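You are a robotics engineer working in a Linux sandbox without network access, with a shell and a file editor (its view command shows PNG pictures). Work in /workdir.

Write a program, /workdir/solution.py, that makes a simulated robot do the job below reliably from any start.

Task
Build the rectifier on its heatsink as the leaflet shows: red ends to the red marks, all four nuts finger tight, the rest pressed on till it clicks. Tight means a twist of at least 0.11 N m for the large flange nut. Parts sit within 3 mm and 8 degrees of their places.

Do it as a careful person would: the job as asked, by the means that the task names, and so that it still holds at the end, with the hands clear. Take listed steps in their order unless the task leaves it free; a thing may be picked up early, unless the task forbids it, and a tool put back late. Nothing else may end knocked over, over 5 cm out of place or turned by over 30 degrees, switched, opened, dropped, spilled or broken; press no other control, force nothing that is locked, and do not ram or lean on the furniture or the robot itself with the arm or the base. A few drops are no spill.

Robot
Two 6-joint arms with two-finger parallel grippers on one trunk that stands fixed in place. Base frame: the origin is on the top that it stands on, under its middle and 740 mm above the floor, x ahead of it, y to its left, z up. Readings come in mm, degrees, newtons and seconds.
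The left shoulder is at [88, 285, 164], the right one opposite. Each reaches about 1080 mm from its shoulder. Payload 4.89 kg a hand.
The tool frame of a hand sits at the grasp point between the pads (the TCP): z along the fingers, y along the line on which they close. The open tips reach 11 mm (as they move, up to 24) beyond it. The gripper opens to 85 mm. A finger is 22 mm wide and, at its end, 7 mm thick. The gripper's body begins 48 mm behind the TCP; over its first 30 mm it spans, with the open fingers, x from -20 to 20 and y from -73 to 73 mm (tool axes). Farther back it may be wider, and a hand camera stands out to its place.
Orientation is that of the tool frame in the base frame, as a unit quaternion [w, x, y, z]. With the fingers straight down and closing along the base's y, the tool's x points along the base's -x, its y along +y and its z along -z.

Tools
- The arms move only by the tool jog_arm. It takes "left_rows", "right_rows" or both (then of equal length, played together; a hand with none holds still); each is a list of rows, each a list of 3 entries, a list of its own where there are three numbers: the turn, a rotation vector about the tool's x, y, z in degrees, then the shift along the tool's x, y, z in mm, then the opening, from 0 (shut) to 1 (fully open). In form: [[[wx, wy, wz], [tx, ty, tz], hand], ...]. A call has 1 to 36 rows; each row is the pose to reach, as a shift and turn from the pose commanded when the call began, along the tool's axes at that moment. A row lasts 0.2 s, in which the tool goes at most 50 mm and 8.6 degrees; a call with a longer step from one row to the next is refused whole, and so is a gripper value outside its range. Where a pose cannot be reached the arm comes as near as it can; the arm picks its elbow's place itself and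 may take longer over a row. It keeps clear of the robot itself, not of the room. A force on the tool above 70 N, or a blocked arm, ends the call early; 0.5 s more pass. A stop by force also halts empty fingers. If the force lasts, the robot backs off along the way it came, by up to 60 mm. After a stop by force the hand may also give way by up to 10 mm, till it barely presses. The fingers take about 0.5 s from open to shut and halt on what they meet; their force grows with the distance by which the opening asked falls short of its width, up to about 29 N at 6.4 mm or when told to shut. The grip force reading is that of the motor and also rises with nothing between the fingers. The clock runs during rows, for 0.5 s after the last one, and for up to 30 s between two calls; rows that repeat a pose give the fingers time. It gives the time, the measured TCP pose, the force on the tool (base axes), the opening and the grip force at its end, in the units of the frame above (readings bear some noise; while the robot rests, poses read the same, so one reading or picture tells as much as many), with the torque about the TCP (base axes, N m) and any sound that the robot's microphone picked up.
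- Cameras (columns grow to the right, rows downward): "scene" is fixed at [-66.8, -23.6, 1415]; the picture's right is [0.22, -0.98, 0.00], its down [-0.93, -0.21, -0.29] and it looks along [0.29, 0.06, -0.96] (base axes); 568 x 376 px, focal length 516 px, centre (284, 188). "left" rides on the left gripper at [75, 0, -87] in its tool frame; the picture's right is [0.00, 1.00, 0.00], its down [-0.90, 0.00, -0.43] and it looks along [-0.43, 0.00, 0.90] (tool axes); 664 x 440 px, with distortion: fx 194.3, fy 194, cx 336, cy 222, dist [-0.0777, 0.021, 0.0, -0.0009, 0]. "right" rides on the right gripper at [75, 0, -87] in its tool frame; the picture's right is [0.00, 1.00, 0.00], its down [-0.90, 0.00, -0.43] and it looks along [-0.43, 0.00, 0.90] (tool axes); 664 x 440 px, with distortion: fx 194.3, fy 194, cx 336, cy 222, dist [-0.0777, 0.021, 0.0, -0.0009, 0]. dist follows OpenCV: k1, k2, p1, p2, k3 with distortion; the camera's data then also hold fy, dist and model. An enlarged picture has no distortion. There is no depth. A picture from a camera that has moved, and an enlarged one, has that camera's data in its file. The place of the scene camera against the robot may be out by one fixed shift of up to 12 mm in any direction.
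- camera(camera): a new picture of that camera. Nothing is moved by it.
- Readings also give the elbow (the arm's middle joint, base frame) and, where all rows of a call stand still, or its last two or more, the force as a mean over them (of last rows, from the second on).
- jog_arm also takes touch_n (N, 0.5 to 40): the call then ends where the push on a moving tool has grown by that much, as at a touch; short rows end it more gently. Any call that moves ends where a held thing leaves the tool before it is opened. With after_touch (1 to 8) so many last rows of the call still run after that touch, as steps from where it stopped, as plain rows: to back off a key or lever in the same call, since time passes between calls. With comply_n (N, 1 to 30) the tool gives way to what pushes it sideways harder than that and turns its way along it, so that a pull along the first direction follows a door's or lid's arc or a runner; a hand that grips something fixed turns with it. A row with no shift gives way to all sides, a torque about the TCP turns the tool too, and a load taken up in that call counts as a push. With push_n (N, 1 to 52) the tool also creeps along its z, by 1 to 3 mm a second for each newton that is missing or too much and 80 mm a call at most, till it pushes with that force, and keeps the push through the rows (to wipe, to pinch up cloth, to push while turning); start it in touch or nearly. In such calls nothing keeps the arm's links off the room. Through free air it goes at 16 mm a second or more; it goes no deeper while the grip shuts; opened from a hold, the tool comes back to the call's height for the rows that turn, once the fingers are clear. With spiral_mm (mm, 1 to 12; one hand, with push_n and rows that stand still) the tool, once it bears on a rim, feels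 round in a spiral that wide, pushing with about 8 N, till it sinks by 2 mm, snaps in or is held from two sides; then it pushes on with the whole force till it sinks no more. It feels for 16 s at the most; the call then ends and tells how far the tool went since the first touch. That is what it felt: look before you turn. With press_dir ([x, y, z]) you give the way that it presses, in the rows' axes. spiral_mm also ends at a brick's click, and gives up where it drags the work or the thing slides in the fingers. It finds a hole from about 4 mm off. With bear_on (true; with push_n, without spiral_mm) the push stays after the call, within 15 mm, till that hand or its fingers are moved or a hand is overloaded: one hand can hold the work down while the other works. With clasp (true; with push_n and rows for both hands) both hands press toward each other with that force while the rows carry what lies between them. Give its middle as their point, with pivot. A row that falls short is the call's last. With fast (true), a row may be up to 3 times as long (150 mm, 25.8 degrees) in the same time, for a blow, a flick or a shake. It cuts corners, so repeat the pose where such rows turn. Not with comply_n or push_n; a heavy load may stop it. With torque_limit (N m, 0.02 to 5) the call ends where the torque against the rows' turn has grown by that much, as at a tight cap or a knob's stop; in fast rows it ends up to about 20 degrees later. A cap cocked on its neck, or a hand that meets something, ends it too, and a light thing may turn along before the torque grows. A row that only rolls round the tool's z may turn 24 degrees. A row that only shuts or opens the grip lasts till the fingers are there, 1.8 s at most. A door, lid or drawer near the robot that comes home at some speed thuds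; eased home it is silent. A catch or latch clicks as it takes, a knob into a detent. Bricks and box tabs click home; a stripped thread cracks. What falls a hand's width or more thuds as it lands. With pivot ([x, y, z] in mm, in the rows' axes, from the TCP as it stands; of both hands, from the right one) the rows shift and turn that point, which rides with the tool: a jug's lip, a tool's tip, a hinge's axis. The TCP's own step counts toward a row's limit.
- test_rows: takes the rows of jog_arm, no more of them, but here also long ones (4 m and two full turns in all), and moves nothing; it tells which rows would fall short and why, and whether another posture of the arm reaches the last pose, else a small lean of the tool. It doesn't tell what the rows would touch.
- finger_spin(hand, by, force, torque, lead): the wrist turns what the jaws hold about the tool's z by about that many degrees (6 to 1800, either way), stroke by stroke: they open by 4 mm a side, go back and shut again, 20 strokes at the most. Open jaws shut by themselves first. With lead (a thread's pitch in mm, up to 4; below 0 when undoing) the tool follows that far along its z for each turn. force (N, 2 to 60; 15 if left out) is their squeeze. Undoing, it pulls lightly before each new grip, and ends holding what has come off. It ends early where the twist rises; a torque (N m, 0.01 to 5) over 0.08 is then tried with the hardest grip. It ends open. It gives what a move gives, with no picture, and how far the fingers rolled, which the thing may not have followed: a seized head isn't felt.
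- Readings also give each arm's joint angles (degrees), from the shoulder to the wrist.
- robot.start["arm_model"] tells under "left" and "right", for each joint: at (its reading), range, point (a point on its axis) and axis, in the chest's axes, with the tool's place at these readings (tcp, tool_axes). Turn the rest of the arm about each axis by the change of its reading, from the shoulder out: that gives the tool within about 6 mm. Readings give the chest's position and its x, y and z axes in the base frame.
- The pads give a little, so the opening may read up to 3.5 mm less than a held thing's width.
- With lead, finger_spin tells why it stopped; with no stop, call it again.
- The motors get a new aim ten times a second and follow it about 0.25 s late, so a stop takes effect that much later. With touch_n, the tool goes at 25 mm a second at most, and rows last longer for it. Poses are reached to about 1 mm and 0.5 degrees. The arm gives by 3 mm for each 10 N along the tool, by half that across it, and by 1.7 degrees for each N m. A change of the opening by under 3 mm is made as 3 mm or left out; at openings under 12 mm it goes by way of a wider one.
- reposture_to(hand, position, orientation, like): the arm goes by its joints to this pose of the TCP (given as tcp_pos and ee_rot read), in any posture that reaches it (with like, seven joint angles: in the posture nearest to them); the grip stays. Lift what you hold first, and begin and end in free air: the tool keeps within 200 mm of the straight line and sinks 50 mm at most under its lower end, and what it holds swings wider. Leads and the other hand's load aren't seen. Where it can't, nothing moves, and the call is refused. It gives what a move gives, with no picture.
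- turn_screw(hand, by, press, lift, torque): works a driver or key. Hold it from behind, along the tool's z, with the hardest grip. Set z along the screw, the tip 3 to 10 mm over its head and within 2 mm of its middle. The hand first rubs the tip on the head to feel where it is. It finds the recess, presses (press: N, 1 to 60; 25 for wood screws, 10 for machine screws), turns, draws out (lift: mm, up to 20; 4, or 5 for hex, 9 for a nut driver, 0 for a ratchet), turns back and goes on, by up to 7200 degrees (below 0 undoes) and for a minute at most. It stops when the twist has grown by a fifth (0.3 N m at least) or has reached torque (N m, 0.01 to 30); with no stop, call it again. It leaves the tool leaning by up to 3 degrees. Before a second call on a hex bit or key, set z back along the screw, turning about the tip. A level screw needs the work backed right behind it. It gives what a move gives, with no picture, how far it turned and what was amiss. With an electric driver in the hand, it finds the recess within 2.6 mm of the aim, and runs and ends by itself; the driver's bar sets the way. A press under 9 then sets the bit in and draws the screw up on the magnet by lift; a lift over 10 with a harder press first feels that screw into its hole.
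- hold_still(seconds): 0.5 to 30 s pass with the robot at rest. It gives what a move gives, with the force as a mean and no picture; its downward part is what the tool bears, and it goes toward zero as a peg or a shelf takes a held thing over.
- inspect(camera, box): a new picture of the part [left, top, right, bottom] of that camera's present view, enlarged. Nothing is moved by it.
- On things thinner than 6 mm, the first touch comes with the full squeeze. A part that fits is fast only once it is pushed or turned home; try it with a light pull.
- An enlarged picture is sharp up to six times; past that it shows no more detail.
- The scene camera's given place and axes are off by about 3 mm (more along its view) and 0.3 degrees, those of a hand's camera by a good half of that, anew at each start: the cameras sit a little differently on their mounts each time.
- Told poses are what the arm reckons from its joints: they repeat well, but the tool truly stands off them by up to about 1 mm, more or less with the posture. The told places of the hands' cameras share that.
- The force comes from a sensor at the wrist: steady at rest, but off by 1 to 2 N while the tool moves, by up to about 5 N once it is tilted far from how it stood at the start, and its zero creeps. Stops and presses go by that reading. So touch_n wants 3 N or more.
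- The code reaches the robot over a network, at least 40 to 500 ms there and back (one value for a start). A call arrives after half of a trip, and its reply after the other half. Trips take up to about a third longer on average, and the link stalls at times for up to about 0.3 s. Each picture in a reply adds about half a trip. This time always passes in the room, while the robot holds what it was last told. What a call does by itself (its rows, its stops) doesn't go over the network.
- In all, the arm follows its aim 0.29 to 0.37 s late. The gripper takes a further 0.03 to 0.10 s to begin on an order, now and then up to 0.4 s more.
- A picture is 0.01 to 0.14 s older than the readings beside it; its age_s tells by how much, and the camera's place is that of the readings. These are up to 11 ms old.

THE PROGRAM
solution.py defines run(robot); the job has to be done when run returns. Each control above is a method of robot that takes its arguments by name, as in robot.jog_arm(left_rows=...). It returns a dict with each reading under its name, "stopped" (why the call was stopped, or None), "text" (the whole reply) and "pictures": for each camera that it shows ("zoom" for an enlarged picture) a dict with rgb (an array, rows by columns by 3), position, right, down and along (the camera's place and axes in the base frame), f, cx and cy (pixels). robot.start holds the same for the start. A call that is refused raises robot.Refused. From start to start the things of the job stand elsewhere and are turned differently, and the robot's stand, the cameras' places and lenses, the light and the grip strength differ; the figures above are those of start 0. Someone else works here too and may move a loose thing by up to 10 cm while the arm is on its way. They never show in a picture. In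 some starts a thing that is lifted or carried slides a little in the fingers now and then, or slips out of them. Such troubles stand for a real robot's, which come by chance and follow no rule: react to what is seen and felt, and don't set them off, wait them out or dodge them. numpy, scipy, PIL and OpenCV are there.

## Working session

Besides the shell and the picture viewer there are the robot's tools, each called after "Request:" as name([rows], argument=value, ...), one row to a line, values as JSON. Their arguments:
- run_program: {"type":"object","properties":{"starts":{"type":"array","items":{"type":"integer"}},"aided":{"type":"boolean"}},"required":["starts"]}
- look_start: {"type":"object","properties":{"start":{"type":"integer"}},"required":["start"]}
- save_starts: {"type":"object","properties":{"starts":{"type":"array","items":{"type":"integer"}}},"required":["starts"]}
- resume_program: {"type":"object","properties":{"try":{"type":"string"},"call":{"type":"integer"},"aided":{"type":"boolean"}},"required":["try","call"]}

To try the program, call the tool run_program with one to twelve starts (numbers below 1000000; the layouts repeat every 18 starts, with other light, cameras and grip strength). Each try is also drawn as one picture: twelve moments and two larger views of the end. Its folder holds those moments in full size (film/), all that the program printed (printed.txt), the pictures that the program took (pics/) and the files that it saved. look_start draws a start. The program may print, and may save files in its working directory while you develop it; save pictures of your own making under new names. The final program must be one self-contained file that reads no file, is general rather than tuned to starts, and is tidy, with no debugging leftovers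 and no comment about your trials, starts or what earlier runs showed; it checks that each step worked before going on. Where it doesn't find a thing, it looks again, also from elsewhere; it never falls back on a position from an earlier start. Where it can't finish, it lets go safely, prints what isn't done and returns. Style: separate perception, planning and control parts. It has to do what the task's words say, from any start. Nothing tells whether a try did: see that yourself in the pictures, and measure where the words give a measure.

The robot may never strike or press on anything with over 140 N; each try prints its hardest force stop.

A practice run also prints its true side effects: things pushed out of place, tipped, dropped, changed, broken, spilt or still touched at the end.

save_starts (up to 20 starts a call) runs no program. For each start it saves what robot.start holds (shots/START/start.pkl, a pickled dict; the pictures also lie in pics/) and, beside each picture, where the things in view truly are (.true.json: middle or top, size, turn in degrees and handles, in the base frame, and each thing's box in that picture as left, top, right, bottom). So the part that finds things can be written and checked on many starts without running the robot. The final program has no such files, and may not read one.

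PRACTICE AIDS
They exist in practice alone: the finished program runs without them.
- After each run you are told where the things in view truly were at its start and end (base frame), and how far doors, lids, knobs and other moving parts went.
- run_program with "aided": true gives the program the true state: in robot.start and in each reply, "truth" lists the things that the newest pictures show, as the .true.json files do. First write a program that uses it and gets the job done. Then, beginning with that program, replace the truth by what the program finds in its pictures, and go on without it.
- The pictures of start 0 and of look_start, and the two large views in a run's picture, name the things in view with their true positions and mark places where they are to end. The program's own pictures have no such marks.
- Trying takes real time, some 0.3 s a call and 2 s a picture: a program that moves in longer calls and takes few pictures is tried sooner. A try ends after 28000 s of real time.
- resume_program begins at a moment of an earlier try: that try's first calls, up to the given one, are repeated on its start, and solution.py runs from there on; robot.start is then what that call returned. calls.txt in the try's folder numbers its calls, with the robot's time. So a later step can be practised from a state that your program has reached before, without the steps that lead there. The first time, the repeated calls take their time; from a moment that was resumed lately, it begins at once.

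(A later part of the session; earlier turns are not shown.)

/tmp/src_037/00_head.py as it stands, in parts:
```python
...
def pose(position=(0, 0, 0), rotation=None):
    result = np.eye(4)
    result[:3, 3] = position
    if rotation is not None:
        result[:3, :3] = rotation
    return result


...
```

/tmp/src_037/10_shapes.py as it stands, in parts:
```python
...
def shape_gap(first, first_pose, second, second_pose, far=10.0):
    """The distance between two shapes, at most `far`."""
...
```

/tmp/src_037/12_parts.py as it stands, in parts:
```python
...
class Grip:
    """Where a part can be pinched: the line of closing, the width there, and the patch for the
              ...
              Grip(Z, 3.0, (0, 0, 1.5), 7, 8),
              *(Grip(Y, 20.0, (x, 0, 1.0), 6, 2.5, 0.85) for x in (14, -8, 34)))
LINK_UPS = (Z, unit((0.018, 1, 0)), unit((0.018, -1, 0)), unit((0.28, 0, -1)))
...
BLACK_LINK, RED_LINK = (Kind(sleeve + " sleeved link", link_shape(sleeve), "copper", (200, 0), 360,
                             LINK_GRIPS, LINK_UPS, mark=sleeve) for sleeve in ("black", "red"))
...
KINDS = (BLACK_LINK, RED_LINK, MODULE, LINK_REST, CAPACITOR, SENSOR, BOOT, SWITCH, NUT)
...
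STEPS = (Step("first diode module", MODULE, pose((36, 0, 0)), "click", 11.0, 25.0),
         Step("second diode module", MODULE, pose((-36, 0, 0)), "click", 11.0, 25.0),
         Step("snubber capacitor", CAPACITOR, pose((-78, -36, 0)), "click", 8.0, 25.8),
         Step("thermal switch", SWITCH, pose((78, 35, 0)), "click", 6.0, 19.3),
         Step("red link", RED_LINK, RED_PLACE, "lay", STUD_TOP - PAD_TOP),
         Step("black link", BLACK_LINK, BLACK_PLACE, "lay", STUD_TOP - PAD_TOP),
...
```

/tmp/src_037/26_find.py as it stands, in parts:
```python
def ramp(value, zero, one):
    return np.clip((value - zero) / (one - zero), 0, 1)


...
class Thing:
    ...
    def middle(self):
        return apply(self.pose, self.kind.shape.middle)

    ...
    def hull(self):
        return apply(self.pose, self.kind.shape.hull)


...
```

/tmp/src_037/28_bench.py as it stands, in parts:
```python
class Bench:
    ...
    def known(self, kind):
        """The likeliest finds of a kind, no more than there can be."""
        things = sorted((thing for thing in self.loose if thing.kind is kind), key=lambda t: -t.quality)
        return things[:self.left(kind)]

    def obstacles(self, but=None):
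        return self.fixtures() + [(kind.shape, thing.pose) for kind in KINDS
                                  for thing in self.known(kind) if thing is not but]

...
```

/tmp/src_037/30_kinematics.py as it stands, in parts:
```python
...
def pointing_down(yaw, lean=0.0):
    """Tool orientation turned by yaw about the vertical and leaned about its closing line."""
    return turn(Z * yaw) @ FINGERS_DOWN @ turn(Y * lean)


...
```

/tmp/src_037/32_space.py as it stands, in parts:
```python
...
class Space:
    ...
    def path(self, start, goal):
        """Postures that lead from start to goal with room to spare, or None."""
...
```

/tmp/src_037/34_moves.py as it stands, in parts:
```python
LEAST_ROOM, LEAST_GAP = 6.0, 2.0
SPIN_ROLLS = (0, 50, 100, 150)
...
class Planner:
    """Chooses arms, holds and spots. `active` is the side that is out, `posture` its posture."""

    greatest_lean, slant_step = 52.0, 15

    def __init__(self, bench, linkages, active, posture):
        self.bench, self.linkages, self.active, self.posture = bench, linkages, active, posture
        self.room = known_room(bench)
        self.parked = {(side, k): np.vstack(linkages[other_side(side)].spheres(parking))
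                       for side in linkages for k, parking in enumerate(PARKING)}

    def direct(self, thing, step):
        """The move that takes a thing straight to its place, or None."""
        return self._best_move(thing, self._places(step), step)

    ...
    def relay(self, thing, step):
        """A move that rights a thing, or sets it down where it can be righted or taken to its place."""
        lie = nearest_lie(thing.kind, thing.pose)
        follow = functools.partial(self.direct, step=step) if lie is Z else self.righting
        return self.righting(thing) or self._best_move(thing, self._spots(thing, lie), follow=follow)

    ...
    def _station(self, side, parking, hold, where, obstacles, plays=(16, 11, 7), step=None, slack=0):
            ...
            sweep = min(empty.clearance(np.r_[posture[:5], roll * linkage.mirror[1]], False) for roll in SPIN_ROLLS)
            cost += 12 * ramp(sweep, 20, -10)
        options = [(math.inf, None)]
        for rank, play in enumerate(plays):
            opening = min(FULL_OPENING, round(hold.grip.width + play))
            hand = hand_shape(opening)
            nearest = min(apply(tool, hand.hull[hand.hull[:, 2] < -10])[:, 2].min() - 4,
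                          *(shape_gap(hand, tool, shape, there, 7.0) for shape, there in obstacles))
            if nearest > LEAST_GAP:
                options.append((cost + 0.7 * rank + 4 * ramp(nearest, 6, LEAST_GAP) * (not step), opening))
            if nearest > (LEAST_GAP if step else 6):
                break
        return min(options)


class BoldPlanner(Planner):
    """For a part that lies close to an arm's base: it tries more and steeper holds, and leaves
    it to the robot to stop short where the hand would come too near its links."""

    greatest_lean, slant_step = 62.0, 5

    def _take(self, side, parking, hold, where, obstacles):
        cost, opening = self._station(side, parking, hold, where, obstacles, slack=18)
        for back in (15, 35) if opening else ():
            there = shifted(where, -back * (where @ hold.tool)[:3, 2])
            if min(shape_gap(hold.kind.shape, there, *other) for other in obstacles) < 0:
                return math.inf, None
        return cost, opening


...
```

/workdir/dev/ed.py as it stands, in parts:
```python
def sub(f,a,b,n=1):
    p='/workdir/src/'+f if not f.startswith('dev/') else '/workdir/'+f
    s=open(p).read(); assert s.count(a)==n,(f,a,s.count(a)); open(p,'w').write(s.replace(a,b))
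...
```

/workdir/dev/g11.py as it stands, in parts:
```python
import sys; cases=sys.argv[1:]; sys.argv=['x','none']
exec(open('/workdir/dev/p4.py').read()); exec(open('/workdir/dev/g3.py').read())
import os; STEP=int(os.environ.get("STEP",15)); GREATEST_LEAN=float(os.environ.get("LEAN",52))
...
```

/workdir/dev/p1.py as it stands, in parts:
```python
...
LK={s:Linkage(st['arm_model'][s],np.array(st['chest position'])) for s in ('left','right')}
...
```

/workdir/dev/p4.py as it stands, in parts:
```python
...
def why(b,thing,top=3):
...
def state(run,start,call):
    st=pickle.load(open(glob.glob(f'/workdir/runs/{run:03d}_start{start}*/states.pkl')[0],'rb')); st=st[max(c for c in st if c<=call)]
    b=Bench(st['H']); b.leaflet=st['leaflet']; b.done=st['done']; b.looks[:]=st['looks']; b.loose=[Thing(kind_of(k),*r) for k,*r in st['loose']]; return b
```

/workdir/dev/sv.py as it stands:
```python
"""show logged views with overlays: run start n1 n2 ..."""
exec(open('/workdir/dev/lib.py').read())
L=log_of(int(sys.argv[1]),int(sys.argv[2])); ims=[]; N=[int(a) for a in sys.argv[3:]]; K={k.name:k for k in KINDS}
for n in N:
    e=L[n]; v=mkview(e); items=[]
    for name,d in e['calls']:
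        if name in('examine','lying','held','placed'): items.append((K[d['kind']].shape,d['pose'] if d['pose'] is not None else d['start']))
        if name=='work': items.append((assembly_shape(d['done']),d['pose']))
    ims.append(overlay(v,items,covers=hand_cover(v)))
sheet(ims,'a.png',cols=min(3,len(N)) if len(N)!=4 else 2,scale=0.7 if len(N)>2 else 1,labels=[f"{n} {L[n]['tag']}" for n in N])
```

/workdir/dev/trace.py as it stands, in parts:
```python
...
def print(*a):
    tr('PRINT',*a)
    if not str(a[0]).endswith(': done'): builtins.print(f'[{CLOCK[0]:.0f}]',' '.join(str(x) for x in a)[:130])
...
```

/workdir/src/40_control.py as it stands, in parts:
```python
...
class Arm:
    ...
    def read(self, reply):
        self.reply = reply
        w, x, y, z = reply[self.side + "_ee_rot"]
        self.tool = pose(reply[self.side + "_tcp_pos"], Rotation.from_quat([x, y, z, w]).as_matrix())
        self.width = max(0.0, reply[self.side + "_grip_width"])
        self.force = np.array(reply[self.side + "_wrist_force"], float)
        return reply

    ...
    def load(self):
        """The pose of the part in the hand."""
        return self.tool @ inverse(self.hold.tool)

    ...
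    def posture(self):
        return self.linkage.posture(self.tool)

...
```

Request:
run_program(starts=[180,184,187,189,192,195,196,185])

```text
start 180: the program ran to its end; ended at 1074 s after 316 calls; force stops 0; side effects: none; picture: runs/037_start180/film.png
truly, at the start (base frame, mm): red sleeved link middle [389.0, 455.0, 32.0], turned 129.0 degrees; black sleeved link middle [451.0, 250.0, 21.0], turned 94.0 degrees; diode module middle [186.0, 390.0, 18.0], turned -138.0 degrees; large flange nut middle [376.0, -82.0, 6.0], turned 52.0 degrees; large flange nut middle [113.0, 136.0, 6.0], turned 118.0 degrees; diode module middle [154.0, 227.0, 18.0], turned 63.0 degrees; large flange nut middle [409.0, -212.0, 6.0], turned 65.0 degrees; large flange nut middle [422.0, 71.0, 6.0], turned 23.0 degrees; terminal boot middle [243.0, -121.0, 14.0], turned -146.0 degrees; current sensor middle [211.0, -71.0, 9.0], turned 59.0 degrees; thermal switch middle [364.0, -161.0, 10.0], turned 39.0 degrees; snubber capacitor middle [121.0, -246.0, 13.0], turned -53.0 degrees; link rest middle [442.0, 376.0, 7.0], turned -101.0 degrees; leaflet middle [623.0, 157.0, 133.0], turned -91.0 degrees; finned heatsink middle [315.0, 125.0, 33.0], turned -90.0 degrees
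truly, at the end (base frame, mm): red sleeved link middle [295.0, 107.0, 93.0], turned -90.0 degrees; black sleeved link middle [335.0, 144.0, 93.0], turned 90.0 degrees; diode module middle [315.0, 161.0, 64.0], turned -90.0 degrees; large flange nut middle [335.0, 161.0, 81.0], turned -117.0 degrees; large flange nut middle [295.0, 90.0, 81.0], turned -121.0 degrees; diode module middle [315.0, 89.0, 64.0], turned -90.0 degrees; large flange nut middle [295.0, 161.0, 81.0], turned -117.0 degrees; large flange nut middle [335.0, 89.0, 81.0], turned 121.0 degrees; terminal boot middle [295.0, 40.0, 104.0], turned -90.0 degrees; current sensor middle [335.0, 210.0, 99.0], turned 89.0 degrees; thermal switch middle [350.0, 47.0, 56.0], turned 103.0 degrees; snubber capacitor middle [279.0, 203.0, 59.0], turned -89.0 degrees

start 184: the program ran to its end; ended at 1127 s after 327 calls; force stops 0; side effects: none; picture: runs/037_start184/film.png
truly, at the start (base frame, mm): red sleeved link middle [267.0, 536.0, 21.0], turned -7.0 degrees; black sleeved link middle [456.0, 261.0, 21.0], turned 71.0 degrees; diode module middle [188.0, 409.0, 18.0], turned -130.0 degrees; large flange nut middle [254.0, 27.0, 6.0], turned -47.0 degrees; large flange nut middle [416.0, 68.0, 6.0], turned -144.0 degrees; diode module middle [145.0, 187.0, 18.0], turned 89.0 degrees; large flange nut middle [418.0, 351.0, 6.0], turned 178.0 degrees; large flange nut middle [343.0, 39.0, 6.0], turned -23.0 degrees; terminal boot middle [407.0, 2.0, 14.0], turned 162.0 degrees; current sensor middle [209.0, -109.0, 9.0], turned -125.0 degrees; thermal switch middle [462.0, 92.0, 10.0], turned -50.0 degrees; snubber capacitor middle [170.0, 89.0, 13.0], turned -20.0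 degrees; finned heatsink middle [315.0, 225.0, 33.0], turned -90.0 degrees; link rest middle [410.0, 460.0, 7.0], turned -90.0 degrees; leaflet middle [629.0, 225.0, 133.0], turned -90.0 degrees
truly, at the end (base frame, mm): red sleeved link middle [295.0, 206.0, 93.0], turned -90.0 degrees; black sleeved link middle [335.0, 243.0, 93.0], turned 90.0 degrees; diode module middle [315.0, 261.0, 64.0], turned -90.0 degrees; large flange nut middle [335.0, 188.0, 81.0], turned 126.0 degrees; large flange nut middle [295.0, 261.0, 81.0], turned -25.0 degrees; diode module middle [315.0, 189.0, 64.0], turned -90.0 degrees; large flange nut middle [295.0, 189.0, 81.0], turned -84.0 degrees; large flange nut middle [335.0, 261.0, 81.0], turned 125.0 degrees; terminal boot middle [295.0, 139.0, 104.0], turned 90.0 degrees; current sensor middle [335.0, 310.0, 99.0], turned 90.0 degrees; thermal switch middle [350.0, 147.0, 56.0], turned -109.0 degrees; snubber capacitor middle [279.0, 303.0, 59.0], turned 90.0 degrees
[103] second diode module: the spot for the part is not free

start 187: the program ran to its end; ended at 1047 s after 342 calls; force stops 0; side effects: none; picture: runs/037_start187/film.png
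truly, at the start (base frame, mm): red sleeved link middle [52.0, 139.0, 21.0], turned 97.0 degrees; black sleeved link middle [313.0, 421.0, 21.0], turned -65.0 degrees; diode module middle [357.0, 148.0, 18.0], turned -126.0 degrees; diode module middle [198.0, 422.0, 18.0], turned 159.0 degrees; large flange nut middle [202.0, 203.0, 6.0], turned -170.0 degrees; large flange nut middle [143.0, -242.0, 6.0], turned 80.0 degrees; terminal boot middle [202.0, -168.0, 14.0], turned -94.0 degrees; current sensor middle [368.0, -11.0, 9.0], turned -6.0 degrees; thermal switch middle [101.0, -44.0, 10.0], turned 83.0 degrees; snubber capacitor middle [255.0, -186.0, 13.0], turned -59.0 degrees; leaflet middle [529.0, 25.0, 133.0], turned -90.0 degrees; link rest middle [263.0, 289.0, 7.0], turned -77.0 degrees; finned heatsink middle [215.0, 25.0, 33.0], turned -90.0 degrees
truly, at the end (base frame, mm): red sleeved link middle [195.0, 7.0, 93.0], turned -90.0 degrees; black sleeved link middle [235.0, 43.0, 93.0], turned 90.0 degrees; diode module middle [215.0, -11.0, 64.0], turned -90.0 degrees; diode module middle [215.0, 61.0, 64.0], turned -90.0 degrees; large flange nut middle [235.0, 60.0, 81.0], turned -28.0 degrees; large flange nut middle [235.0, -11.0, 81.0], turned -117.0 degrees; terminal boot middle [195.0, -60.0, 104.0], turned -90.0 degrees; current sensor middle [234.0, 110.0, 99.0], turned -90.0 degrees; thermal switch middle [250.0, -53.0, 56.0], turned -19.0 degrees; snubber capacitor middle [179.0, 103.0, 59.0], turned 90.0 degrees
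[44] first diode module: the part has left the fingers

start 189: the program ran to its end; ended at 1191 s after 391 calls; force stops 0; side effects: none; picture: runs/037_start189/film.png
truly, at the start (base frame, mm): red sleeved link middle [240.0, 461.0, 30.0], turned 4.0 degrees; black sleeved link middle [454.0, 605.0, 21.0], turned -175.0 degrees; diode module middle [312.0, 630.0, 18.0], turned 74.0 degrees; large flange nut middle [393.0, 358.0, 6.0], turned -109.0 degrees; diode module middle [123.0, 535.0, 18.0], turned 90.0 degrees; large flange nut middle [65.0, 217.0, 6.0], turned 7.0 degrees; large flange nut middle [202.0, -65.0, 6.0], turned 23.0 degrees; terminal boot middle [399.0, 280.0, 14.0], turned 64.0 degrees; current sensor middle [98.0, 282.0, 9.0], turned -95.0 degrees; thermal switch middle [183.0, 111.0, 10.0], turned -168.0 degrees; snubber capacitor middle [252.0, 81.0, 13.0], turned 177.0 degrees; finned heatsink middle [265.0, 275.0, 33.0], turned -90.0 degrees; leaflet middle [576.0, 343.0, 133.0], turned -91.0 degrees
truly, at the end (base frame, mm): red sleeved link middle [245.0, 257.0, 93.0], turned -90.0 degrees; black sleeved link middle [285.0, 293.0, 93.0], turned 90.0 degrees; diode module middle [265.0, 239.0, 64.0], turned -90.0 degrees; large flange nut middle [245.0, 239.0, 81.0], turned -55.0 degrees; large flange nut middle [285.0, 239.0, 81.0], turned -175.0 degrees; diode module middle [265.0, 311.0, 64.0], turned -90.0 degrees; large flange nut middle [245.0, 311.0, 81.0], turned 125.0 degrees; large flange nut middle [285.0, 311.0, 81.0], turned -115.0 degrees; terminal boot middle [245.0, 190.0, 104.0], turned 90.0 degrees; current sensor middle [284.0, 359.0, 99.0], turned 90.0 degrees; thermal switch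 middle [300.0, 197.0, 56.0], turned 163.0 degrees; snubber capacitor middle [229.0, 353.0, 59.0], turned -90.0 degrees
[71] first diode module: the part has left the fingers
[337] black link: the part has left the fingers

start 192: the program ran to its end; ended at 1044 s after 350 calls; force stops 0; side effects: none; picture: runs/037_start192/film.png
truly, at the start (base frame, mm): red sleeved link middle [470.0, 91.0, 28.0], turned 107.0 degrees; black sleeved link middle [232.0, 358.0, 29.0], turned -2.0 degrees; diode module middle [415.0, 492.0, 18.0], turned 11.0 degrees; large flange nut middle [333.0, -51.0, 6.0], turned 174.0 degrees; diode module middle [126.0, 122.0, 18.0], turned 29.0 degrees; large flange nut middle [373.0, -113.0, 6.0], turned 55.0 degrees; terminal boot middle [237.0, -132.0, 14.0], turned -156.0 degrees; current sensor middle [162.0, -78.0, 9.0], turned -72.0 degrees; thermal switch middle [382.0, -16.0, 10.0], turned 38.0 degrees; snubber capacitor middle [180.0, 36.0, 13.0], turned 51.0 degrees; leaflet middle [622.0, 106.0, 133.0], turned -90.0 degrees; link rest middle [333.0, 316.0, 7.0], turned -87.0 degrees; finned heatsink middle [315.0, 125.0, 33.0], turned -90.0 degrees; vent grille middle [415.0, -500.0, 8.0], turned -87.0 degrees
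truly, at the end (base frame, mm): red sleeved link middle [295.0, 107.0, 93.0], turned -90.0 degrees; black sleeved link middle [334.0, 142.0, 93.0], turned 90.0 degrees; diode module middle [315.0, 89.0, 64.0], turned -90.0 degrees; large flange nut middle [295.0, 89.0, 81.0], turned -86.0 degrees; diode module middle [315.0, 161.0, 64.0], turned -89.0 degrees; large flange nut middle [295.0, 160.0, 81.0], turned -145.0 degrees; terminal boot middle [295.0, 40.0, 104.0], turned -90.0 degrees; current sensor middle [334.0, 209.0, 99.0], turned -90.0 degrees; thermal switch middle [350.0, 47.0, 56.0], turned 98.0 degrees; snubber capacitor middle [278.0, 203.0, 59.0], turned 90.0 degrees

start 195: the program ran to its end; ended at 1113 s after 327 calls; force stops 0; side effects: none; picture: runs/037_start195/film.png
truly, at the start (base frame, mm): red sleeved link middle [408.0, 175.0, 21.0], turned -131.0 degrees; black sleeved link middle [429.0, 413.0, 21.0], turned -97.0 degrees; diode module middle [127.0, 274.0, 18.0], turned 128.0 degrees; large flange nut middle [349.0, -179.0, 6.0], turned 116.0 degrees; large flange nut middle [238.0, 21.0, 6.0], turned 53.0 degrees; diode module middle [206.0, 375.0, 18.0], turned 110.0 degrees; large flange nut middle [52.0, 87.0, 6.0], turned -31.0 degrees; large flange nut middle [107.0, -17.0, 6.0], turned 146.0 degrees; terminal boot middle [341.0, -45.0, 14.0], turned -26.0 degrees; current sensor middle [93.0, -86.0, 9.0], turned 180.0 degrees; thermal switch middle [393.0, -41.0, 10.0], turned 120.0 degrees; snubber capacitor middle [117.0, 148.0, 13.0], turned -72.0 degrees; leaflet middle [579.0, 175.0, 133.0], turned -90.0 degrees; link rest middle [359.0, 361.0, 7.0], turned -85.0 degrees; finned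 heatsink middle [265.0, 175.0, 33.0], turned -90.0 degrees
truly, at the end (base frame, mm): red sleeved link middle [246.0, 156.0, 93.0], turned -90.0 degrees; black sleeved link middle [285.0, 194.0, 93.0], turned 90.0 degrees; diode module middle [265.0, 139.0, 64.0], turned -90.0 degrees; large flange nut middle [245.0, 139.0, 81.0], turned -118.0 degrees; large flange nut middle [285.0, 211.0, 81.0], turned 155.0 degrees; diode module middle [265.0, 211.0, 64.0], turned -90.0 degrees; large flange nut middle [245.0, 211.0, 81.0], turned -174.0 degrees; large flange nut middle [285.0, 139.0, 81.0], turned 65.0 degrees; terminal boot middle [246.0, 90.0, 104.0], turned -90.0 degrees; current sensor middle [285.0, 260.0, 99.0], turned 90.0 degrees; thermal switch middle [300.0, 97.0, 56.0], turned 121.0 degrees; snubber capacitor middle [229.0, 253.0, 59.0], turned -90.0 degrees

start 196: the program ran to its end; ended at 1305 s after 401 calls; force stops 0; side effects: none; picture: runs/037_start196/film.png
truly, at the start (base frame, mm): red sleeved link middle [296.0, 297.0, 41.0], turned -55.0 degrees; black sleeved link middle [510.0, 441.0, 21.0], turned -93.0 degrees; diode module middle [439.0, 156.0, 18.0], turned 10.0 degrees; large flange nut middle [379.0, -193.0, 6.0], turned 44.0 degrees; large flange nut middle [208.0, -186.0, 6.0], turned -105.0 degrees; diode module middle [188.0, 356.0, 18.0], turned 172.0 degrees; large flange nut middle [176.0, -28.0, 6.0], turned 25.0 degrees; large flange nut middle [177.0, -260.0, 6.0], turned -165.0 degrees; terminal boot middle [104.0, 59.0, 14.0], turned 163.0 degrees; current sensor middle [289.0, -68.0, 9.0], turned -122.0 degrees; thermal switch middle [470.0, -144.0, 10.0], turned -68.0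 degrees; snubber capacitor middle [444.0, 60.0, 13.0], turned -134.0 degrees; leaflet middle [620.0, 137.0, 133.0], turned -93.0 degrees; link rest middle [291.0, 335.0, 7.0], turned -91.0 degrees; finned heatsink middle [315.0, 125.0, 33.0], turned -90.0 degrees
truly, at the end (base frame, mm): red sleeved link middle [296.0, 107.0, 93.0], turned -89.0 degrees; black sleeved link middle [335.0, 144.0, 93.0], turned 90.0 degrees; diode module middle [315.0, 89.0, 64.0], turned -89.0 degrees; large flange nut middle [335.0, 89.0, 81.0], turned -175.0 degrees; large flange nut middle [335.0, 161.0, 81.0], turned 95.0 degrees; diode module middle [315.0, 161.0, 64.0], turned -90.0 degrees; large flange nut middle [295.0, 89.0, 81.0], turned -141.0 degrees; large flange nut middle [295.0, 161.0, 81.0], turned 63.0 degrees; terminal boot middle [296.0, 40.0, 104.0], turned -89.0 degrees; current sensor middle [335.0, 210.0, 99.0], turned -91.0 degrees; thermal switch middle [350.0, 47.0, 56.0], turned -98.0 degrees; snubber capacitor middle [279.0, 203.0, 59.0], turned -90.0 degrees
[346] red link: no way to take the red sleeved link
[380] red link: no way to take the red sleeved link
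[380] bold red sleeved link [296. 298.] left 16
[414] bold red sleeved link [296. 298.] left 15

start 185: the program ran to its end; ended at 1059 s after 327 calls; force stops 0; side effects: none; picture: runs/037_start185/film.png
truly, at the start (base frame, mm): red sleeved link middle [150.0, 120.0, 21.0], turned -88.0 degrees; black sleeved link middle [439.0, 288.0, 11.0], turned 8.0 degrees; diode module middle [229.0, 417.0, 18.0], turned 25.0 degrees; large flange nut middle [481.0, -37.0, 6.0], turned 81.0 degrees; diode module middle [178.0, 282.0, 18.0], turned 18.0 degrees; large flange nut middle [242.0, -9.0, 6.0], turned -146.0 degrees; large flange nut middle [483.0, 128.0, 6.0], turned -61.0 degrees; terminal boot middle [278.0, -99.0, 14.0], turned 88.0 degrees; current sensor middle [376.0, -51.0, 9.0], turned 31.0 degrees; thermal switch middle [278.0, -262.0, 10.0], turned -71.0 degrees; snubber capacitor middle [141.0, -63.0, 13.0], turned 171.0 degrees; link rest middle [417.0, 380.0, 7.0], turned -103.0 degrees; leaflet middle [629.0, 125.0, 133.0], turned -90.0 degrees; finned heatsink middle [315.0, 125.0, 33.0], turned -90.0 degrees
truly, at the end (base frame, mm): red sleeved link middle [295.0, 107.0, 93.0], turned -90.0 degrees; black sleeved link middle [335.0, 143.0, 93.0], turned 90.0 degrees; diode module middle [315.0, 161.0, 64.0], turned -90.0 degrees; large flange nut middle [335.0, 89.0, 81.0], turned 5.0 degrees; large flange nut middle [295.0, 88.0, 81.0], turned -143.0 degrees; diode module middle [315.0, 89.0, 64.0], turned -90.0 degrees; large flange nut middle [295.0, 160.0, 81.0], turned -60.0 degrees; large flange nut middle [335.0, 161.0, 81.0], turned 56.0 degrees; terminal boot middle [295.0, 40.0, 104.0],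 turned 90.0 degrees; current sensor middle [335.0, 210.0, 99.0], turned 90.0 degrees; thermal switch middle [350.0, 47.0, 56.0], turned -42.0 degrees; snubber capacitor middle [279.0, 203.0, 59.0], turned 90.0 degrees
```

```bash
cd /workdir && for s in 180 184 187 189 192 195 196 185; do echo -n "$s: "; grep -c "torque asked" runs/037_start$s/trace.txt; done; awk -F'[][]' '$2+0>=285 && $2+0<=470' runs/037_start196/trace.txt | cut -c1-250 | head -60; grep -c . /tmp/g3_a.txt; grep False /tmp/g3_a.txt | cut -c1-330
```

```text
180: 4
184: 4
187: 4
189: 4
192: 4
195: 4
196: 4
185: 4
[ 286.3]   #184 jog_arm l 5 {'touch_n': 7.0} [470.9, -143.7, 33.9] F [0.0, -0.1, -0.9] w 32.0 
[ 289.3]  held 101 0.69 ([-0.24, -0.05, 0.27], [0.2, -0.33, -0.02])
[ 293.1]  work 102 0.83 1978 ([0.98, 1.03, -0.42], [-0.04, 0.03, 0.15]) [315.33, 125.97, 45.3]
[ 293.1]  held 103 0.64 ([-0.2, -0.01, 0.22], [0.15, -0.16, -0.0])
[ 296.6]  held 104 0.77 ([-0.11, -0.04, 0.1], [0.12, -0.04, -0.0])
[ 296.6]  work 104 0.8 285 ([-0.38, 0.34, 0.07], [-0.07, 0.03, -0.05]) [314.95, 126.3, 45.37]
[ 307.7]   #195 jog_arm l 3 {'push_n': 28.0, 'spiral_mm': 3} [351.8, 47.2, 80.1] F [0.2, 0.2, 1.4] w 16.0 stopped in row 3 (left hand): it sank and bears again, or is held from two sides; the comm the left tool went since the first touch: [1.7, -0.9,
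[ 310.5] PRINT thermal switch: done
[ 310.5] == attempt red link after call 197
[ 343.3]  work 105 0.49 325 ([-0.11, -0.48, -0.01], [0.01, -0.0, 0.78]) [314.84, 125.83, 45.36]
[ 345.9]  work 106 0.8 451 ([-0.9, -0.98, 0.27], [0.0, -0.03, -0.04]) [314.05, 125.33, 45.64]
[ 345.9]  SEARCH [105, 106] red sleeved link [294.9, 292.09, 31.05] ([295.63, 297.32, 39.25], 'up', [-0.26, 0.18, 0.95])
[ 345.9] PRINT red link: no way to take the red sleeved link
[ 345.9] == attempt red link after call 201
[ 377.8]  work 107 0.67 300 ([-0.63, 0.33, -0.05], [-0.01, -0.01, 0.26]) [314.32, 126.63, 45.32]
[ 380.3]  work 108 0.76 373 ([-1.24, -0.99, 0.16], [-0.02, -0.01, 0.01]) [313.71, 125.31, 45.53]
[ 380.3]  SEARCH [107, 108] red sleeved link [295.63, 297.32, 39.25] ([295.51, 297.53, 39.77], 'up', [-0.26, 0.18, 0.95])
[ 380.3] PRINT red link: no way to take the red sleeved link
[ 380.3] == attempt red link after call 205
[ 380.3] move red link red sleeved link [295.51, 297.53, 39.77] left park 0 grip 4 open 31 cost 15.6 lean 12 [415.32, -75.22, -0.49]
[ 413.5] move red link red sleeved link [295.51, 297.53, 39.77] left park 0 grip 4 open 31 cost 15.3 lean 12 [415.32, -75.22, -0.49]
[ 435.0]  lying 109 0.87 ([0.81, 0.11, 0.48], [0.06, -0.06, -0.07])
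[ 438.5]   #210 jog_arm l 4 {'touch_n': 7.0} [292.2, 303.4, 45.6] F [1.1, 0.7, -1.1] w 30.4 
[ 441.5]  held 110 0.88 ([0.2, -0.08, 0.12], [0.24, -0.3, 0.8])
[ 450.1]   #216 jog_arm l 9 {'touch_n': 4.0} [410.1, -70.6, 25.4] F [0.1, 0.0, -1.0] w 19.8 stopped in row 9 (left hand): the force on the tool changed by as much as was asked; the c
[ 452.9] == attempt red link after call 218
[ 452.9] move red link red sleeved link [415.49, -75.4, 20.66] left park 0 grip 0 open 19 cost 1.2 lean 0 final
[ 456.3]  examine 111 red sleeved link [415.49, -75.4, 20.66] (0.78, ([-0.38, -1.41, 0.31], [-0.22, -0.19, -0.17]), 'up', [0.0, -0.0, 1.0])
[ 456.3] move red link red sleeved link [415.11, -76.81, 20.97] left park 0 grip 0 open 19 cost 0.6 lean 0 final
[ 459.8]  lying 112 0.93 ([0.01, 0.29, -0.34], [-0.03, 0.1, -0.04])
[ 464.0]   #224 jog_arm l 7 {'touch_n': 7.0} [462.1, -123.5, 45.0] F [0.4, 0.1, -0.2] w 19.2 
[ 467.0]  held 113 0.87 ([-1.14, -0.02, -0.05], [0.35, 0.16, 0.29])
200
3159 9 False 9s mod:l24g1L45>relay[142. 502.][346.  14.] mod:l1 mod:l2g1 cap:r2 swi:r0 lin:r5g1 lin:l20g1L45>relay[404. 654.][346.  74.](5s) NOPATH1 NOPATH2 lin:l1 1:r2 2:r0 3:l10 4:l0 boo:l1 sen:r4g1
```

```bash
cd /workdir && awk -F'[][]' '$2+0>=20 && $2+0<=160' runs/037_start184/trace.txt | cut -c1-330 | head -60
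```

```text
[  21.5] plan view 3 right [275.1, -40.2, 389.2] 0 [  60. -420.] [540. 420.] 6
[  21.5]  known blac0.87@455,260 modu0.88@145,187 capa0.77@169,89 sens0.78@208,-109 boot0.87@406,2 nut0.91@418,350 nut0.88@415,67 nut0.85@342,38 nut0.79@254,26 swit0.70@461,91 modu0.57@188,403 leaflet [526.22, 68.82] unseen 0.46
[  30.3] plan view 10 right [275.2, 224.5, 389.6] 0 [  -7. -236.] [577. 706.] 12
[  30.3]  known red0.87@268,536 blac0.87@455,261 modu0.86@145,187 modu0.85@188,409 rest0.94@410,459 capa0.86@169,89 sens0.82@208,-109 boot0.87@406,2 nut0.86@415,68 nut0.88@418,351 nut0.89@342,39 nut0.81@253,27 swit0.72@461,92 leaflet [530.33, 223.77] unseen 0.13
[  30.3] == attempt first diode module after call 35
[  30.3] move first diode module diode module [145.01, 186.81, 18.22] right park 0 grip 0 open 50 cost 1.3 lean 0 final
[  43.1]  examine 23 diode module [145.01, 186.81, 18.22] (0.83, ([0.28, -0.36, 0.15], [0.32, -0.33, -0.06]), 'up', [0.0, -0.0, 1.0])
[  43.1] move first diode module diode module [145.28, 186.44, 18.37] right park 0 grip 0 open 50 cost 1.3 lean 0 final
[  46.3]  lying 24 0.82 ([0.26, 0.08, -0.22], [0.0, 0.08, 0.03])
[  50.0]   #42 jog_arm r 6 {'touch_n': 7.0} [145.4, 186.5, 31.1] F [0.2, 0.1, 0.4] w 50.0 
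[  53.6]  held 25 0.69 ([-0.14, -0.01, 0.44], [-0.11, -0.05, 0.08])
[  61.9]  work 26 0.91 895 ([0.5, -0.34, 0.6], [0.01, 0.05, 0.12]) [315.87, 224.53, 45.92]
[  61.9]  held 27 0.76 ([-0.04, 0.04, 0.18], [-0.04, 0.44, -0.01])
[  63.8]  held 28 0.79 ([-0.03, -0.01, -0.07], [-0.07, -0.01, 0.0])
[  63.8]  work 28 0.92 713 ([0.0, -0.04, 0.02], [-0.0, 0.01, -0.02]) [315.87, 224.49, 45.94]
[  74.2]   #54 jog_arm r 3 {'push_n': 28.0, 'spiral_mm': 3} [316.0, 188.0, 76.6] F [0.0, 1.3, 1.2] w 34.0 stopped in row 3 (right hand): it sank and bears again, or is held from two sides; the com the right tool went since the first touch: [-0.4, -1.0, -1.4] heard: snap
[  77.1] PRINT first diode module: done
[  77.1] == attempt second diode module after call 56
[  77.1] move second diode module diode module [188.04, 408.85, 18.22] right park 0 grip 2 open 50 cost 13.0 lean 15 [333.86, -55.2, -0.86]
[  81.7]  examine 29 diode module [188.04, 408.85, 18.22] (0.78, ([1.09, -0.87, 0.06], [0.04, 0.13, 0.14]), 'up', [0.0, -0.0, 1.0])
[  81.7] move second diode module diode module [189.13, 407.98, 18.28] right park 0 grip 2 open 50 cost 12.2 lean 15 [333.86, -55.2, -0.86]
[  84.6]  lying 30 0.79 ([0.03, -0.26, -0.22], [-0.01, 0.03, 0.06])
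[  88.4]   #62 jog_arm r 6 {'touch_n': 7.0} [204.5, 395.2, 27.9] F [-0.4, -0.2, -0.1] w 50.4 
[  91.5]  held 31 0.65 ([7.88, -0.09, 18.76], [1.14, 39.91, -0.3])
[ 103.3]   #68 jog_arm r 18 {'touch_n': 4.0} [319.7, -68.9, 48.7] F [0.6, -0.3, -1.3] w 34.0 stopped in row 15 (right hand): the force on the tool changed by as much as was asked; the
[ 103.3] PRINT second diode module: the spot for the part is not free
[ 103.3]  held 32 0.57 ([-6.34, 0.23, -5.31], [-1.29, -24.62, 0.43])
[ 112.8]   #72 jog_arm r 15 {'touch_n': 4.0} [394.7, -154.6, 34.9] F [0.9, 0.1, -1.3] w 34.0 stopped in row 15 (right hand): the force on the tool changed by as much as was asked; the
[ 115.7] == attempt second diode module after call 74
[ 120.3] plan view 33 right [384.3, 223.8, 389.9] 0 [  57. -236.] [578. 706.] 8
[ 120.3]  known blac0.87@455,261 capa0.86@169,89 nut0.89@342,39 modu0.95@413,-136 red0.88@267,536 rest0.92@410,459 sens0.85@207,-109 boot0.88@406,2 nut0.85@253,27 nut0.86@415,68 nut0.87@418,351 swit0.75@461,92 leaflet [530.33, 223.77] unseen 0.18
[ 120.3] move second diode module diode module [413.44, -135.62, 17.28] left park 0 grip 0 open 50 cost 2.5 lean 0 final
[ 139.2]   #88 hold_still l 0 {'seconds': 0.5} [415.2, -132.3, 89.8] F [-0.9, 0.4, -0.1] w 44.5 
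[ 142.2]   #91 hold_still l 0 {'seconds': 0.5} [415.2, -132.3, 89.7] F [-0.6, 0.6, -0.2] w 32.5 
[ 145.2]   #94 hold_still l 0 {'seconds': 0.5} [415.2, -132.3, 89.7] F [-0.8, 0.7, -0.3] w 20.3 
[ 145.2]  mount 42 [-2.82, -1.81, -3.85] [-0.03, 0.06, 0.04] 0.89
[ 147.3]  examine 45 diode module [413.44, -135.62, 17.28] (0.81, ([-1.11, 1.37, 0.37], [-0.11, 0.19, -0.33]), 'up', [0.0, 0.0, 1.0])
[ 147.3] move second diode module diode module [412.33, -134.25, 17.65] left park 0 grip 0 open 50 cost 0.5 lean 0 final
[ 149.0]  lying 46 0.8 ([0.17, 0.24, 0.4], [0.22, -0.15, -0.01])
[ 152.8]   #101 jog_arm l 6 {'touch_n': 7.0} [412.9, -134.4, 30.6] F [-0.2, 0.3, 0.4] w 50.4 
[ 156.3]  held 47 0.75 ([0.18, -0.03, 0.07], [-0.04, 0.92, -0.12])
```

```bash
cd /workdir && cat > /tmp/w.py <<'EOF'
exec(open('/workdir/dev/p4.py').read())
for call in (197,201,205):
    b=state(37,196,call); t=b.known(RED_LINK)[0]; print(call,t.middle,t.pose[2,:3],t.stray,[ (k.name,u.middle.round()) for k in KINDS for u in b.known(k) if np.linalg.norm(u.middle-t.middle)<150])
    print([ (i,round(shape_gap(t.kind.shape,t.pose,*o),1)) for i,o in enumerate(b.obstacles(t)) if shape_gap(t.kind.shape,t.pose,*o)<10], t.hull[:,2].min())
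    why(b,t,6)
    for cls in (Planner,BoldPlanner):
        P=cls(b,LK,'left',LK['left'].posture(pose((350,47,200),pointing_down(0))))
        t0=time.time(); m=P.direct(t,STEPS[4]) or P.relay(t,STEPS[4]); print(cls.__name__,m and (m.side,round(m.cost,1),RED_LINK.grips.index(m.hold.grip),m.opening,m.final),round(time.time()-t0))
EOF
python3 /tmp/w.py; ls runs/037_start196/
```

```text
197 [294.9  292.09  31.05] [-0.23  0.15  0.96] False [('red sleeved link', array([295., 292.,  31.])), ('link rest', array([292., 335.,   7.]))]
[(0, np.float64(-1.5)), (7, np.float64(-5.7))] -6.326778794868542
   heatsink [315. 126.] thing [295. 292.  31.] 34 351 ok 0
      -6.1 left 4 1 15 [157. 174.  38. 324.  53.] -4.1 7 29
      -6.1 right 4 1 15 [155. 137. 121. 135.  53.] -4.1 7 29
      -6.2 left 4 1 0 [148. 170.  40. 335.  53.] -4.2 7 16
      -6.2 right 4 1 0 [199. 113. 100. 103.  53.] -4.2 7 16
      -6.2 left 4 -1 0 [148. 170.  45. 335.  53.] -4.2 7 16
      -6.2 right 4 -1 0 [199. 113.  86. 126.  53.] -4.2 7 16
Planner None 11
BoldPlanner None 35
201 [295.63 297.32  39.25] [-0.26  0.18  0.95] True [('red sleeved link', array([296., 297.,  39.])), ('link rest', array([292., 335.,   7.]))]
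[(0, np.float64(3.8)), (7, np.float64(-1.5))] -0.2564508211136669
   heatsink [315. 126.] thing [296. 297.  39.] 32 381 ok 0
      -0.7 left 0 1 -60 [ 20. 175. 116. 383.  53.] 1.3 0 51
      -0.7 left 0 -1 60 [ 20. 175. 116. 383.  53.] 1.3 0 51
      -0.9 left 4 1 0 [144. 170.  35. 341.  53.] 1.1 7 18
      -0.9 right 4 1 0 [206. 110. 101. 100.  53.] 1.1 7 18
      -0.9 left 4 -1 0 [144. 170.  44. 341.  53.] 1.1 7 18
      -0.9 right 4 -1 0 [206. 110.  86. 120.  53.] 1.1 7 18
Planner None 10
BoldPlanner None 34
205 [295.51 297.53  39.77] [-0.26  0.18  0.95] True [('red sleeved link', array([296., 298.,  40.])), ('link rest', array([292., 335.,   7.]))]
[(0, np.float64(4.0)), (7, np.float64(-1.1))] 0.17708512595116943
   heatsink [315. 126.] thing [296. 298.  40.] 32 381 ok 0
      -0.3 left 0 1 -60 [ 21. 175. 116. 382.  53.] 1.7 0 51
      -0.3 left 0 -1 60 [ 21. 175. 116. 382.  53.] 1.7 0 51
      -0.5 left 4 1 0 [143. 170.  34. 341.  53.] 1.5 7 18
      -0.5 right 4 1 0 [206. 110. 101. 100.  53.] 1.5 7 18
      -0.5 left 4 -1 0 [143. 170.  44. 341.  53.] 1.5 7 18
      -0.5 right 4 -1 0 [206. 110.  86. 119.  53.] 1.5 7 18
Planner None 11
BoldPlanner ('left', np.float64(15.9), 4, 31, False) 9
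calls.txt
film
film.png
log.pkl
pics
printed.txt
solution.py
states.pkl
trace.txt
```

```bash
cd /workdir && python3 dev/sv.py 37 196 105 106 109
```

```text
(no output)
```

View /workdir/v/a.png

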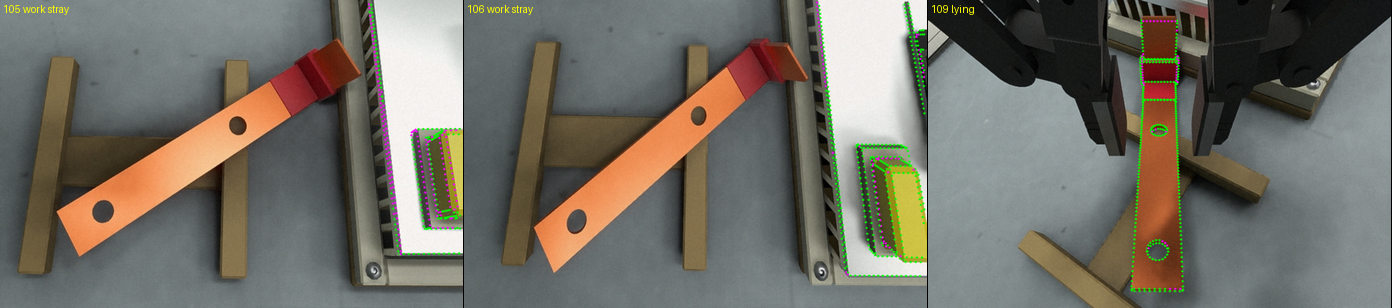

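```bash
cd /workdir && for d in runs/0[23]*_start{16,34,52,70,88,106,124,142,160,178}; do [ -f $d/trace.txt ] && { echo $d; grep -E "move red link|SEARCH.*red|PRINT red" $d/trace.txt | cut -c1-170; }; done 2>/dev/null | tail -50
```

```text
[ 327.4] PRINT red link: the fingers did not close on the red sleeved link
[ 328.9] move red link red sleeved link [280.74, 328.24, 10.03] right park 0 grip 1 open 40 cost 9.1 lean 15 [419.32, -70.6, 22.05]
[ 331.0] PRINT red link: no way to take the red sleeved link
[ 346.4] move red link red sleeved link [298.24, 296.49, -3.06] right park 0 grip 1 open 31 cost 15.4 lean 14 [410.92, -79.0, 22.05]
[ 355.9] move red link red sleeved link [274.68, 332.16, 2.55] right park 0 grip 1 open 40 cost 6.0 lean 1 [419.32, -70.6, 22.05]
[ 361.2] PRINT red link: the red sleeved link has moved
[ 363.1] move red link red sleeved link [274.68, 332.16, 2.55] right park 0 grip 1 open 40 cost 5.9 lean 1 [419.32, -70.6, 22.05]
[ 364.7] PRINT red link: the red sleeved link is not where it was seen
[ 376.8] move red link red sleeved link [297.7, 297.94, 35.68] right park 0 grip 1 open 31 cost 22.5 lean 33 [415.3, -74.62, -0.69]
[ 394.6] move red link red sleeved link [295.56, 297.87, 39.21] right park 0 grip 1 open 31 cost 21.9 lean 33 [415.3, -74.62, -0.69]
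[ 404.4] PRINT red link: the fingers met something beside the red sleeved link
[ 405.9] move red link red sleeved link [295.61, 297.49, 39.45] right park 0 grip 0 open 10 cost 18.3 lean 23 [415.12, -74.55, -0.69]
[ 413.4] move red link red sleeved link [295.64, 297.19, 41.39] right park 0 grip 0 open 10 cost 17.7 lean 24 [415.12, -74.55, -0.69]
[ 438.6] move red link red sleeved link [415.12, -74.8, 20.46] right park 0 grip 0 open 19 cost 0.2 lean 0 final
[ 441.3] move red link red sleeved link [414.56, -74.78, 20.56] right park 0 grip 0 open 19 cost 0.2 lean 0 final
[ 466.1] PRINT red link: done
runs/029_start124
[ 326.4] PRINT red link: no way to take the red sleeved link
[ 460.5] PRINT red link: no red sleeved link is in sight
[ 563.5] PRINT red link: no red sleeved link is in sight
[ 597.1] move red link red sleeved link [279.42, 346.98, 6.16] right park 0 grip 1 open 40 cost 13.8 lean 13 [401.22, -80.78, 25.8]
[ 620.0]  SEARCH [270, 271] red sleeved link [279.42, 346.98, 6.16] None
[ 659.2] move red link red sleeved link [298.28, 299.13, 34.99] right park 0 grip 1 open 31 cost 22.3 lean 33 [414.91, -74.32, -0.43]
[ 680.4]  SEARCH [283, 284] red sleeved link [298.28, 299.13, 34.99] ([296.2, 297.46, 40.94], 'up', [-0.27, 0.18, 0.95])
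[ 680.4] PRINT red link: no way to take the red sleeved link
[ 778.8] PRINT red link: no red sleeved link is in sight
[ 849.6] PRINT red link: no red sleeved link is in sight
[ 916.9] PRINT red link: no red sleeved link is in sight
[ 982.8] PRINT red link: no red sleeved link is in sight
[1049.5] PRINT red link: no red sleeved link is in sight
[1116.7] PRINT red link: no red sleeved link is in sight
[1183.2] PRINT red link: no red sleeved link is in sight
[1250.3] PRINT red link: no red sleeved link is in sight
runs/031_start142
[ 209.9] move red link red sleeved link [294.73, 300.82, 30.23] right park 0 grip 0 open 10 cost 18.8 lean 20 [453.46, -115.05, -1.09]
[ 222.1]  SEARCH [64, 65] red sleeved link [294.73, 300.82, 30.23] ([294.95, 297.22, 40.33], 'up', [-0.27, 0.17, 0.95])
[ 222.1] move red link red sleeved link [294.95, 297.22, 40.33] right park 0 grip 4 open 36 cost 15.6 lean 19 [453.21, -115.3, -1.09]
[ 255.2] move red link red sleeved link [294.95, 297.22, 40.33] right park 0 grip 4 open 36 cost 15.2 lean 19 [453.21, -115.3, -1.09]
[ 276.9] move red link red sleeved link [453.46, -115.3, 20.06] right park 0 grip 0 open 19 cost 1.1 lean 0 final
[ 280.4] move red link red sleeved link [453.39, -114.93, 21.15] right park 0 grip 0 open 19 cost 0.5 lean 0 final
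[ 304.2] PRINT red link: done
runs/031_start160
[ 287.7] move red link red sleeved link [295.15, 306.54, 21.17] right park 0 grip 0 open 10 cost 4.1 lean 0 final
[ 298.0] move red link red sleeved link [295.28, 298.37, 40.3] right park 0 grip 0 open 10 cost 17.9 lean 21 [415.32, -75.11, -0.5]
[ 319.6]  SEARCH [78, 79] red sleeved link [295.28, 298.37, 40.3] ([295.56, 296.85, 41.66], 'up', [-0.26, 0.18, 0.95])
[ 319.6] move red link red sleeved link [295.56, 296.85, 41.66] right park 0 grip 4 open 36 cost 13.4 lean 19 [415.14, -75.53, -0.5]
[ 352.9] move red link red sleeved link [295.56, 296.85, 41.66] right park 0 grip 4 open 36 cost 13.0 lean 19 [415.14, -75.53, -0.5]
[ 376.4] move red link red sleeved link [415.32, -75.36, 20.65] right park 0 grip 0 open 19 cost 1.4 lean 0 final
[ 379.8] move red link red sleeved link [415.85, -75.53, 20.89] right park 0 grip 0 open 19 cost 0.8 lean 0 final
[ 406.7] PRINT red link: done
```

```bash
cd /workdir && cat > /tmp/w.py <<'EOF'
exec(open('/workdir/dev/p4.py').read())
base=RED_LINK.grips[:3]
for run,start,call in ((37,196,201),(31,160,400),(31,142,160)):
  sts=pickle.load(open(glob.glob(f'/workdir/runs/{run:03d}_start{start}*/states.pkl')[0],'rb'))
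  call=[c for c,s in sts.items() if any(k=='red sleeved link' and st for k,p,q,st in s['loose'])][0]
  b=state(run,start,call); t=b.known(RED_LINK)[0]; print(call,t.middle,RED_LINK.shape.centroid)
  for x in (-36,-28,-20,-8,2,14,24,34):
    RED_LINK.grips=(Grip(Y,20.0,(x,0,1.0),6,2.5,0.85),); print(x,end=' '); why(b,t,1)
EOF
python3 /tmp/w.py | grep -v heatsink_ | paste - - | cut -c1-200
```

```text
201 [295.63 297.32  39.25] [21.51 -0.    6.92]	-36    heatsink [315. 126.] thing [296. 297.  39.] 32 60 ok 40
      5.0 right 0 1 -30 [289.  42.  67.  28.  53.] 7.0 0 18	-28    heatsink [315. 126.] thing [296. 297.  39.] 32 66 ok 42
      5.0 right 0 1 -30 [284.  45.  66.  32.  53.] 7.0 0 18	-20    heatsink [315. 126.] thing [296. 297.  39.] 32 66 ok 38
      4.8 left 0 1 0 [139. 170.  34. 344.  53.] 6.8 7 18	-8    heatsink [315. 126.] thing [296. 297.  39.] 32 66 ok 0
      -0.9 left 0 1 0 [144. 170.  35. 341.  53.] 1.1 7 18	2    heatsink [315. 126.] thing [296. 297.  39.] 32 66 ok 0
      -3.2 left 0 1 0 [145. 171.  35. 338.  53.] -1.2 7 18	14    heatsink [315. 126.] thing [296. 297.  39.] 32 60 ok 0
      -4.6 left 0 1 0 [149. 172.  37. 333.  53.] -2.6 7 18	24    heatsink [315. 126.] thing [296. 297.  39.] 32 52 ok 0
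      -3.3 left 0 1 -15 [137. 169.  10. 332.  53.] -1.3 7 10	34    heatsink [315. 126.] thing [296. 297.  39.] 32 32 ok 0
      -4.6 left 0 1 0 [152. 173.  38. 331.  53.] -2.6 7 18	168 [295.56 296.85  41.66] [21.51 -0.    6.92]
-36    heatsink [315. 124.] thing [296. 297.  42.] 32 66 ok 40	      5.0 right 0 1 -30 [292.  43.  67.  29.  53.] 7.0 0 18
-28    heatsink [315. 124.] thing [296. 297.  42.] 32 66 ok 42	      5.0 right 0 1 -30 [287.  47.  67.  33.  53.] 7.0 0 18
-20    heatsink [315. 124.] thing [296. 297.  42.] 32 66 ok 36	      5.0 right 0 1 -30 [282.  50.  66.  37.  53.] 7.0 0 18
-8    heatsink [315. 124.] thing [296. 297.  42.] 32 66 ok 20	      1.9 left 0 1 0 [142. 170.  35. 342.  53.] 3.9 7 19
2    heatsink [315. 124.] thing [296. 297.  42.] 32 66 ok 0	      -0.8 left 0 1 0 [143. 171.  35. 340.  53.] 1.2 7 19
14    heatsink [315. 124.] thing [296. 297.  42.] 32 64 ok 0	      -1.7 left 0 1 0 [147. 172.  36. 335.  53.] 0.3 7 19
24    heatsink [315. 124.] thing [296. 297.  42.] 32 52 ok 0	      -0.9 left 0 1 -15 [137. 169.  13. 333.  53.] 1.1 7 10
34    heatsink [315. 124.] thing [296. 297.  42.] 32 34 ok 0	      -1.7 left 0 1 0 [150. 173.  38. 331.  53.] 0.3 7 19
148 [294.95 297.22  40.33] [21.51 -0.    6.92]	-36    heatsink [315. 125.] thing [295. 297.  40.] 32 66 ok 40
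      5.0 right 0 1 -30 [287.  43.  67.  29.  53.] 7.0 0 17	-28    heatsink [315. 125.] thing [295. 297.  40.] 32 66 ok 42
      5.0 right 0 1 -30 [282.  47.  67.  33.  53.] 7.0 0 17	-20    heatsink [315. 125.] thing [295. 297.  40.] 32 66 ok 40
      5.0 left 0 1 0 [139. 170.  34. 344.  53.] 7.0 0 19	-8    heatsink [315. 125.] thing [295. 297.  40.] 32 66 ok 14
      0.2 right 0 1 -15 [242.  84.  82.  71.  53.] 2.2 7 10	2    heatsink [315. 125.] thing [295. 297.  40.] 32 66 ok 0
      -2.0 left 0 1 0 [145. 171.  35. 339.  53.] -0.0 7 19	14    heatsink [315. 125.] thing [295. 297.  40.] 32 64 ok 0
      -3.7 left 0 1 0 [148. 172.  37. 335.  53.] -1.7 7 19	24    heatsink [315. 125.] thing [295. 297.  40.] 32 52 ok 0
      -2.6 left 0 1 -15 [138. 169.  12. 332.  53.] -0.6 7 10	34    heatsink [315. 125.] thing [295. 297.  40.] 32 34 ok 0
      -3.9 left 0 1 0 [152. 173.  38. 331.  53.] -1.9 7 19	
```

```bash
cd /workdir && python3 - <<'EOF'
import sys; sys.path.insert(0,'dev')
from ed import *
sub('12_parts.py','for x in (14, -8, 34)))','for x in (14, -8, 34, -22)))')
sub('34_moves.py','LEAST_ROOM, LEAST_GAP = 6.0, 2.0','LEAST_ROOM = 6.0')
sub('34_moves.py','''    greatest_lean, slant_step = 52.0, 15''','''    greatest_lean, slant_step, least_gap = 52.0, 15, 2.0''')
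sub('34_moves.py','''    greatest_lean, slant_step = 62.0, 5''','''    greatest_lean, slant_step, least_gap = 62.0, 5, 0.0''')
sub('34_moves.py','''            if nearest > LEAST_GAP:
                options.append((cost + 0.7 * rank + 4 * ramp(nearest, 6, LEAST_GAP) * (not step), opening))
            if nearest > (LEAST_GAP if step else 6):''','''            if nearest > self.least_gap:
                options.append((cost + 0.7 * rank + max(0.0, 6 - nearest) * (not step), opening))
            if nearest > (self.least_gap if step else 6):''')
sub('34_moves.py','''    """For a part that lies close to an arm's base: it tries more and steeper holds, and leaves
    it to the robot to stop short where the hand would come too near its links."""''','''    """For a part in a tight spot: it tries more and steeper holds with less room round the fingers,
    and leaves it to the robot to stop short where the hand would come too near its links."""''')
sub('34_moves.py','''            if min(shape_gap(hold.kind.shape, there, *other) for other in obstacles) < 0:''','''            if min(shape_gap(hold.kind.shape, there, *other) for other in obstacles) < -1:''')
EOF
grep -n "LEAST_GAP" src/*.py; python3 dev/res.py 37 196 201; cat /tmp/g3_a.txt | grep -c BOLD
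```

```text
2887 lines
22
```

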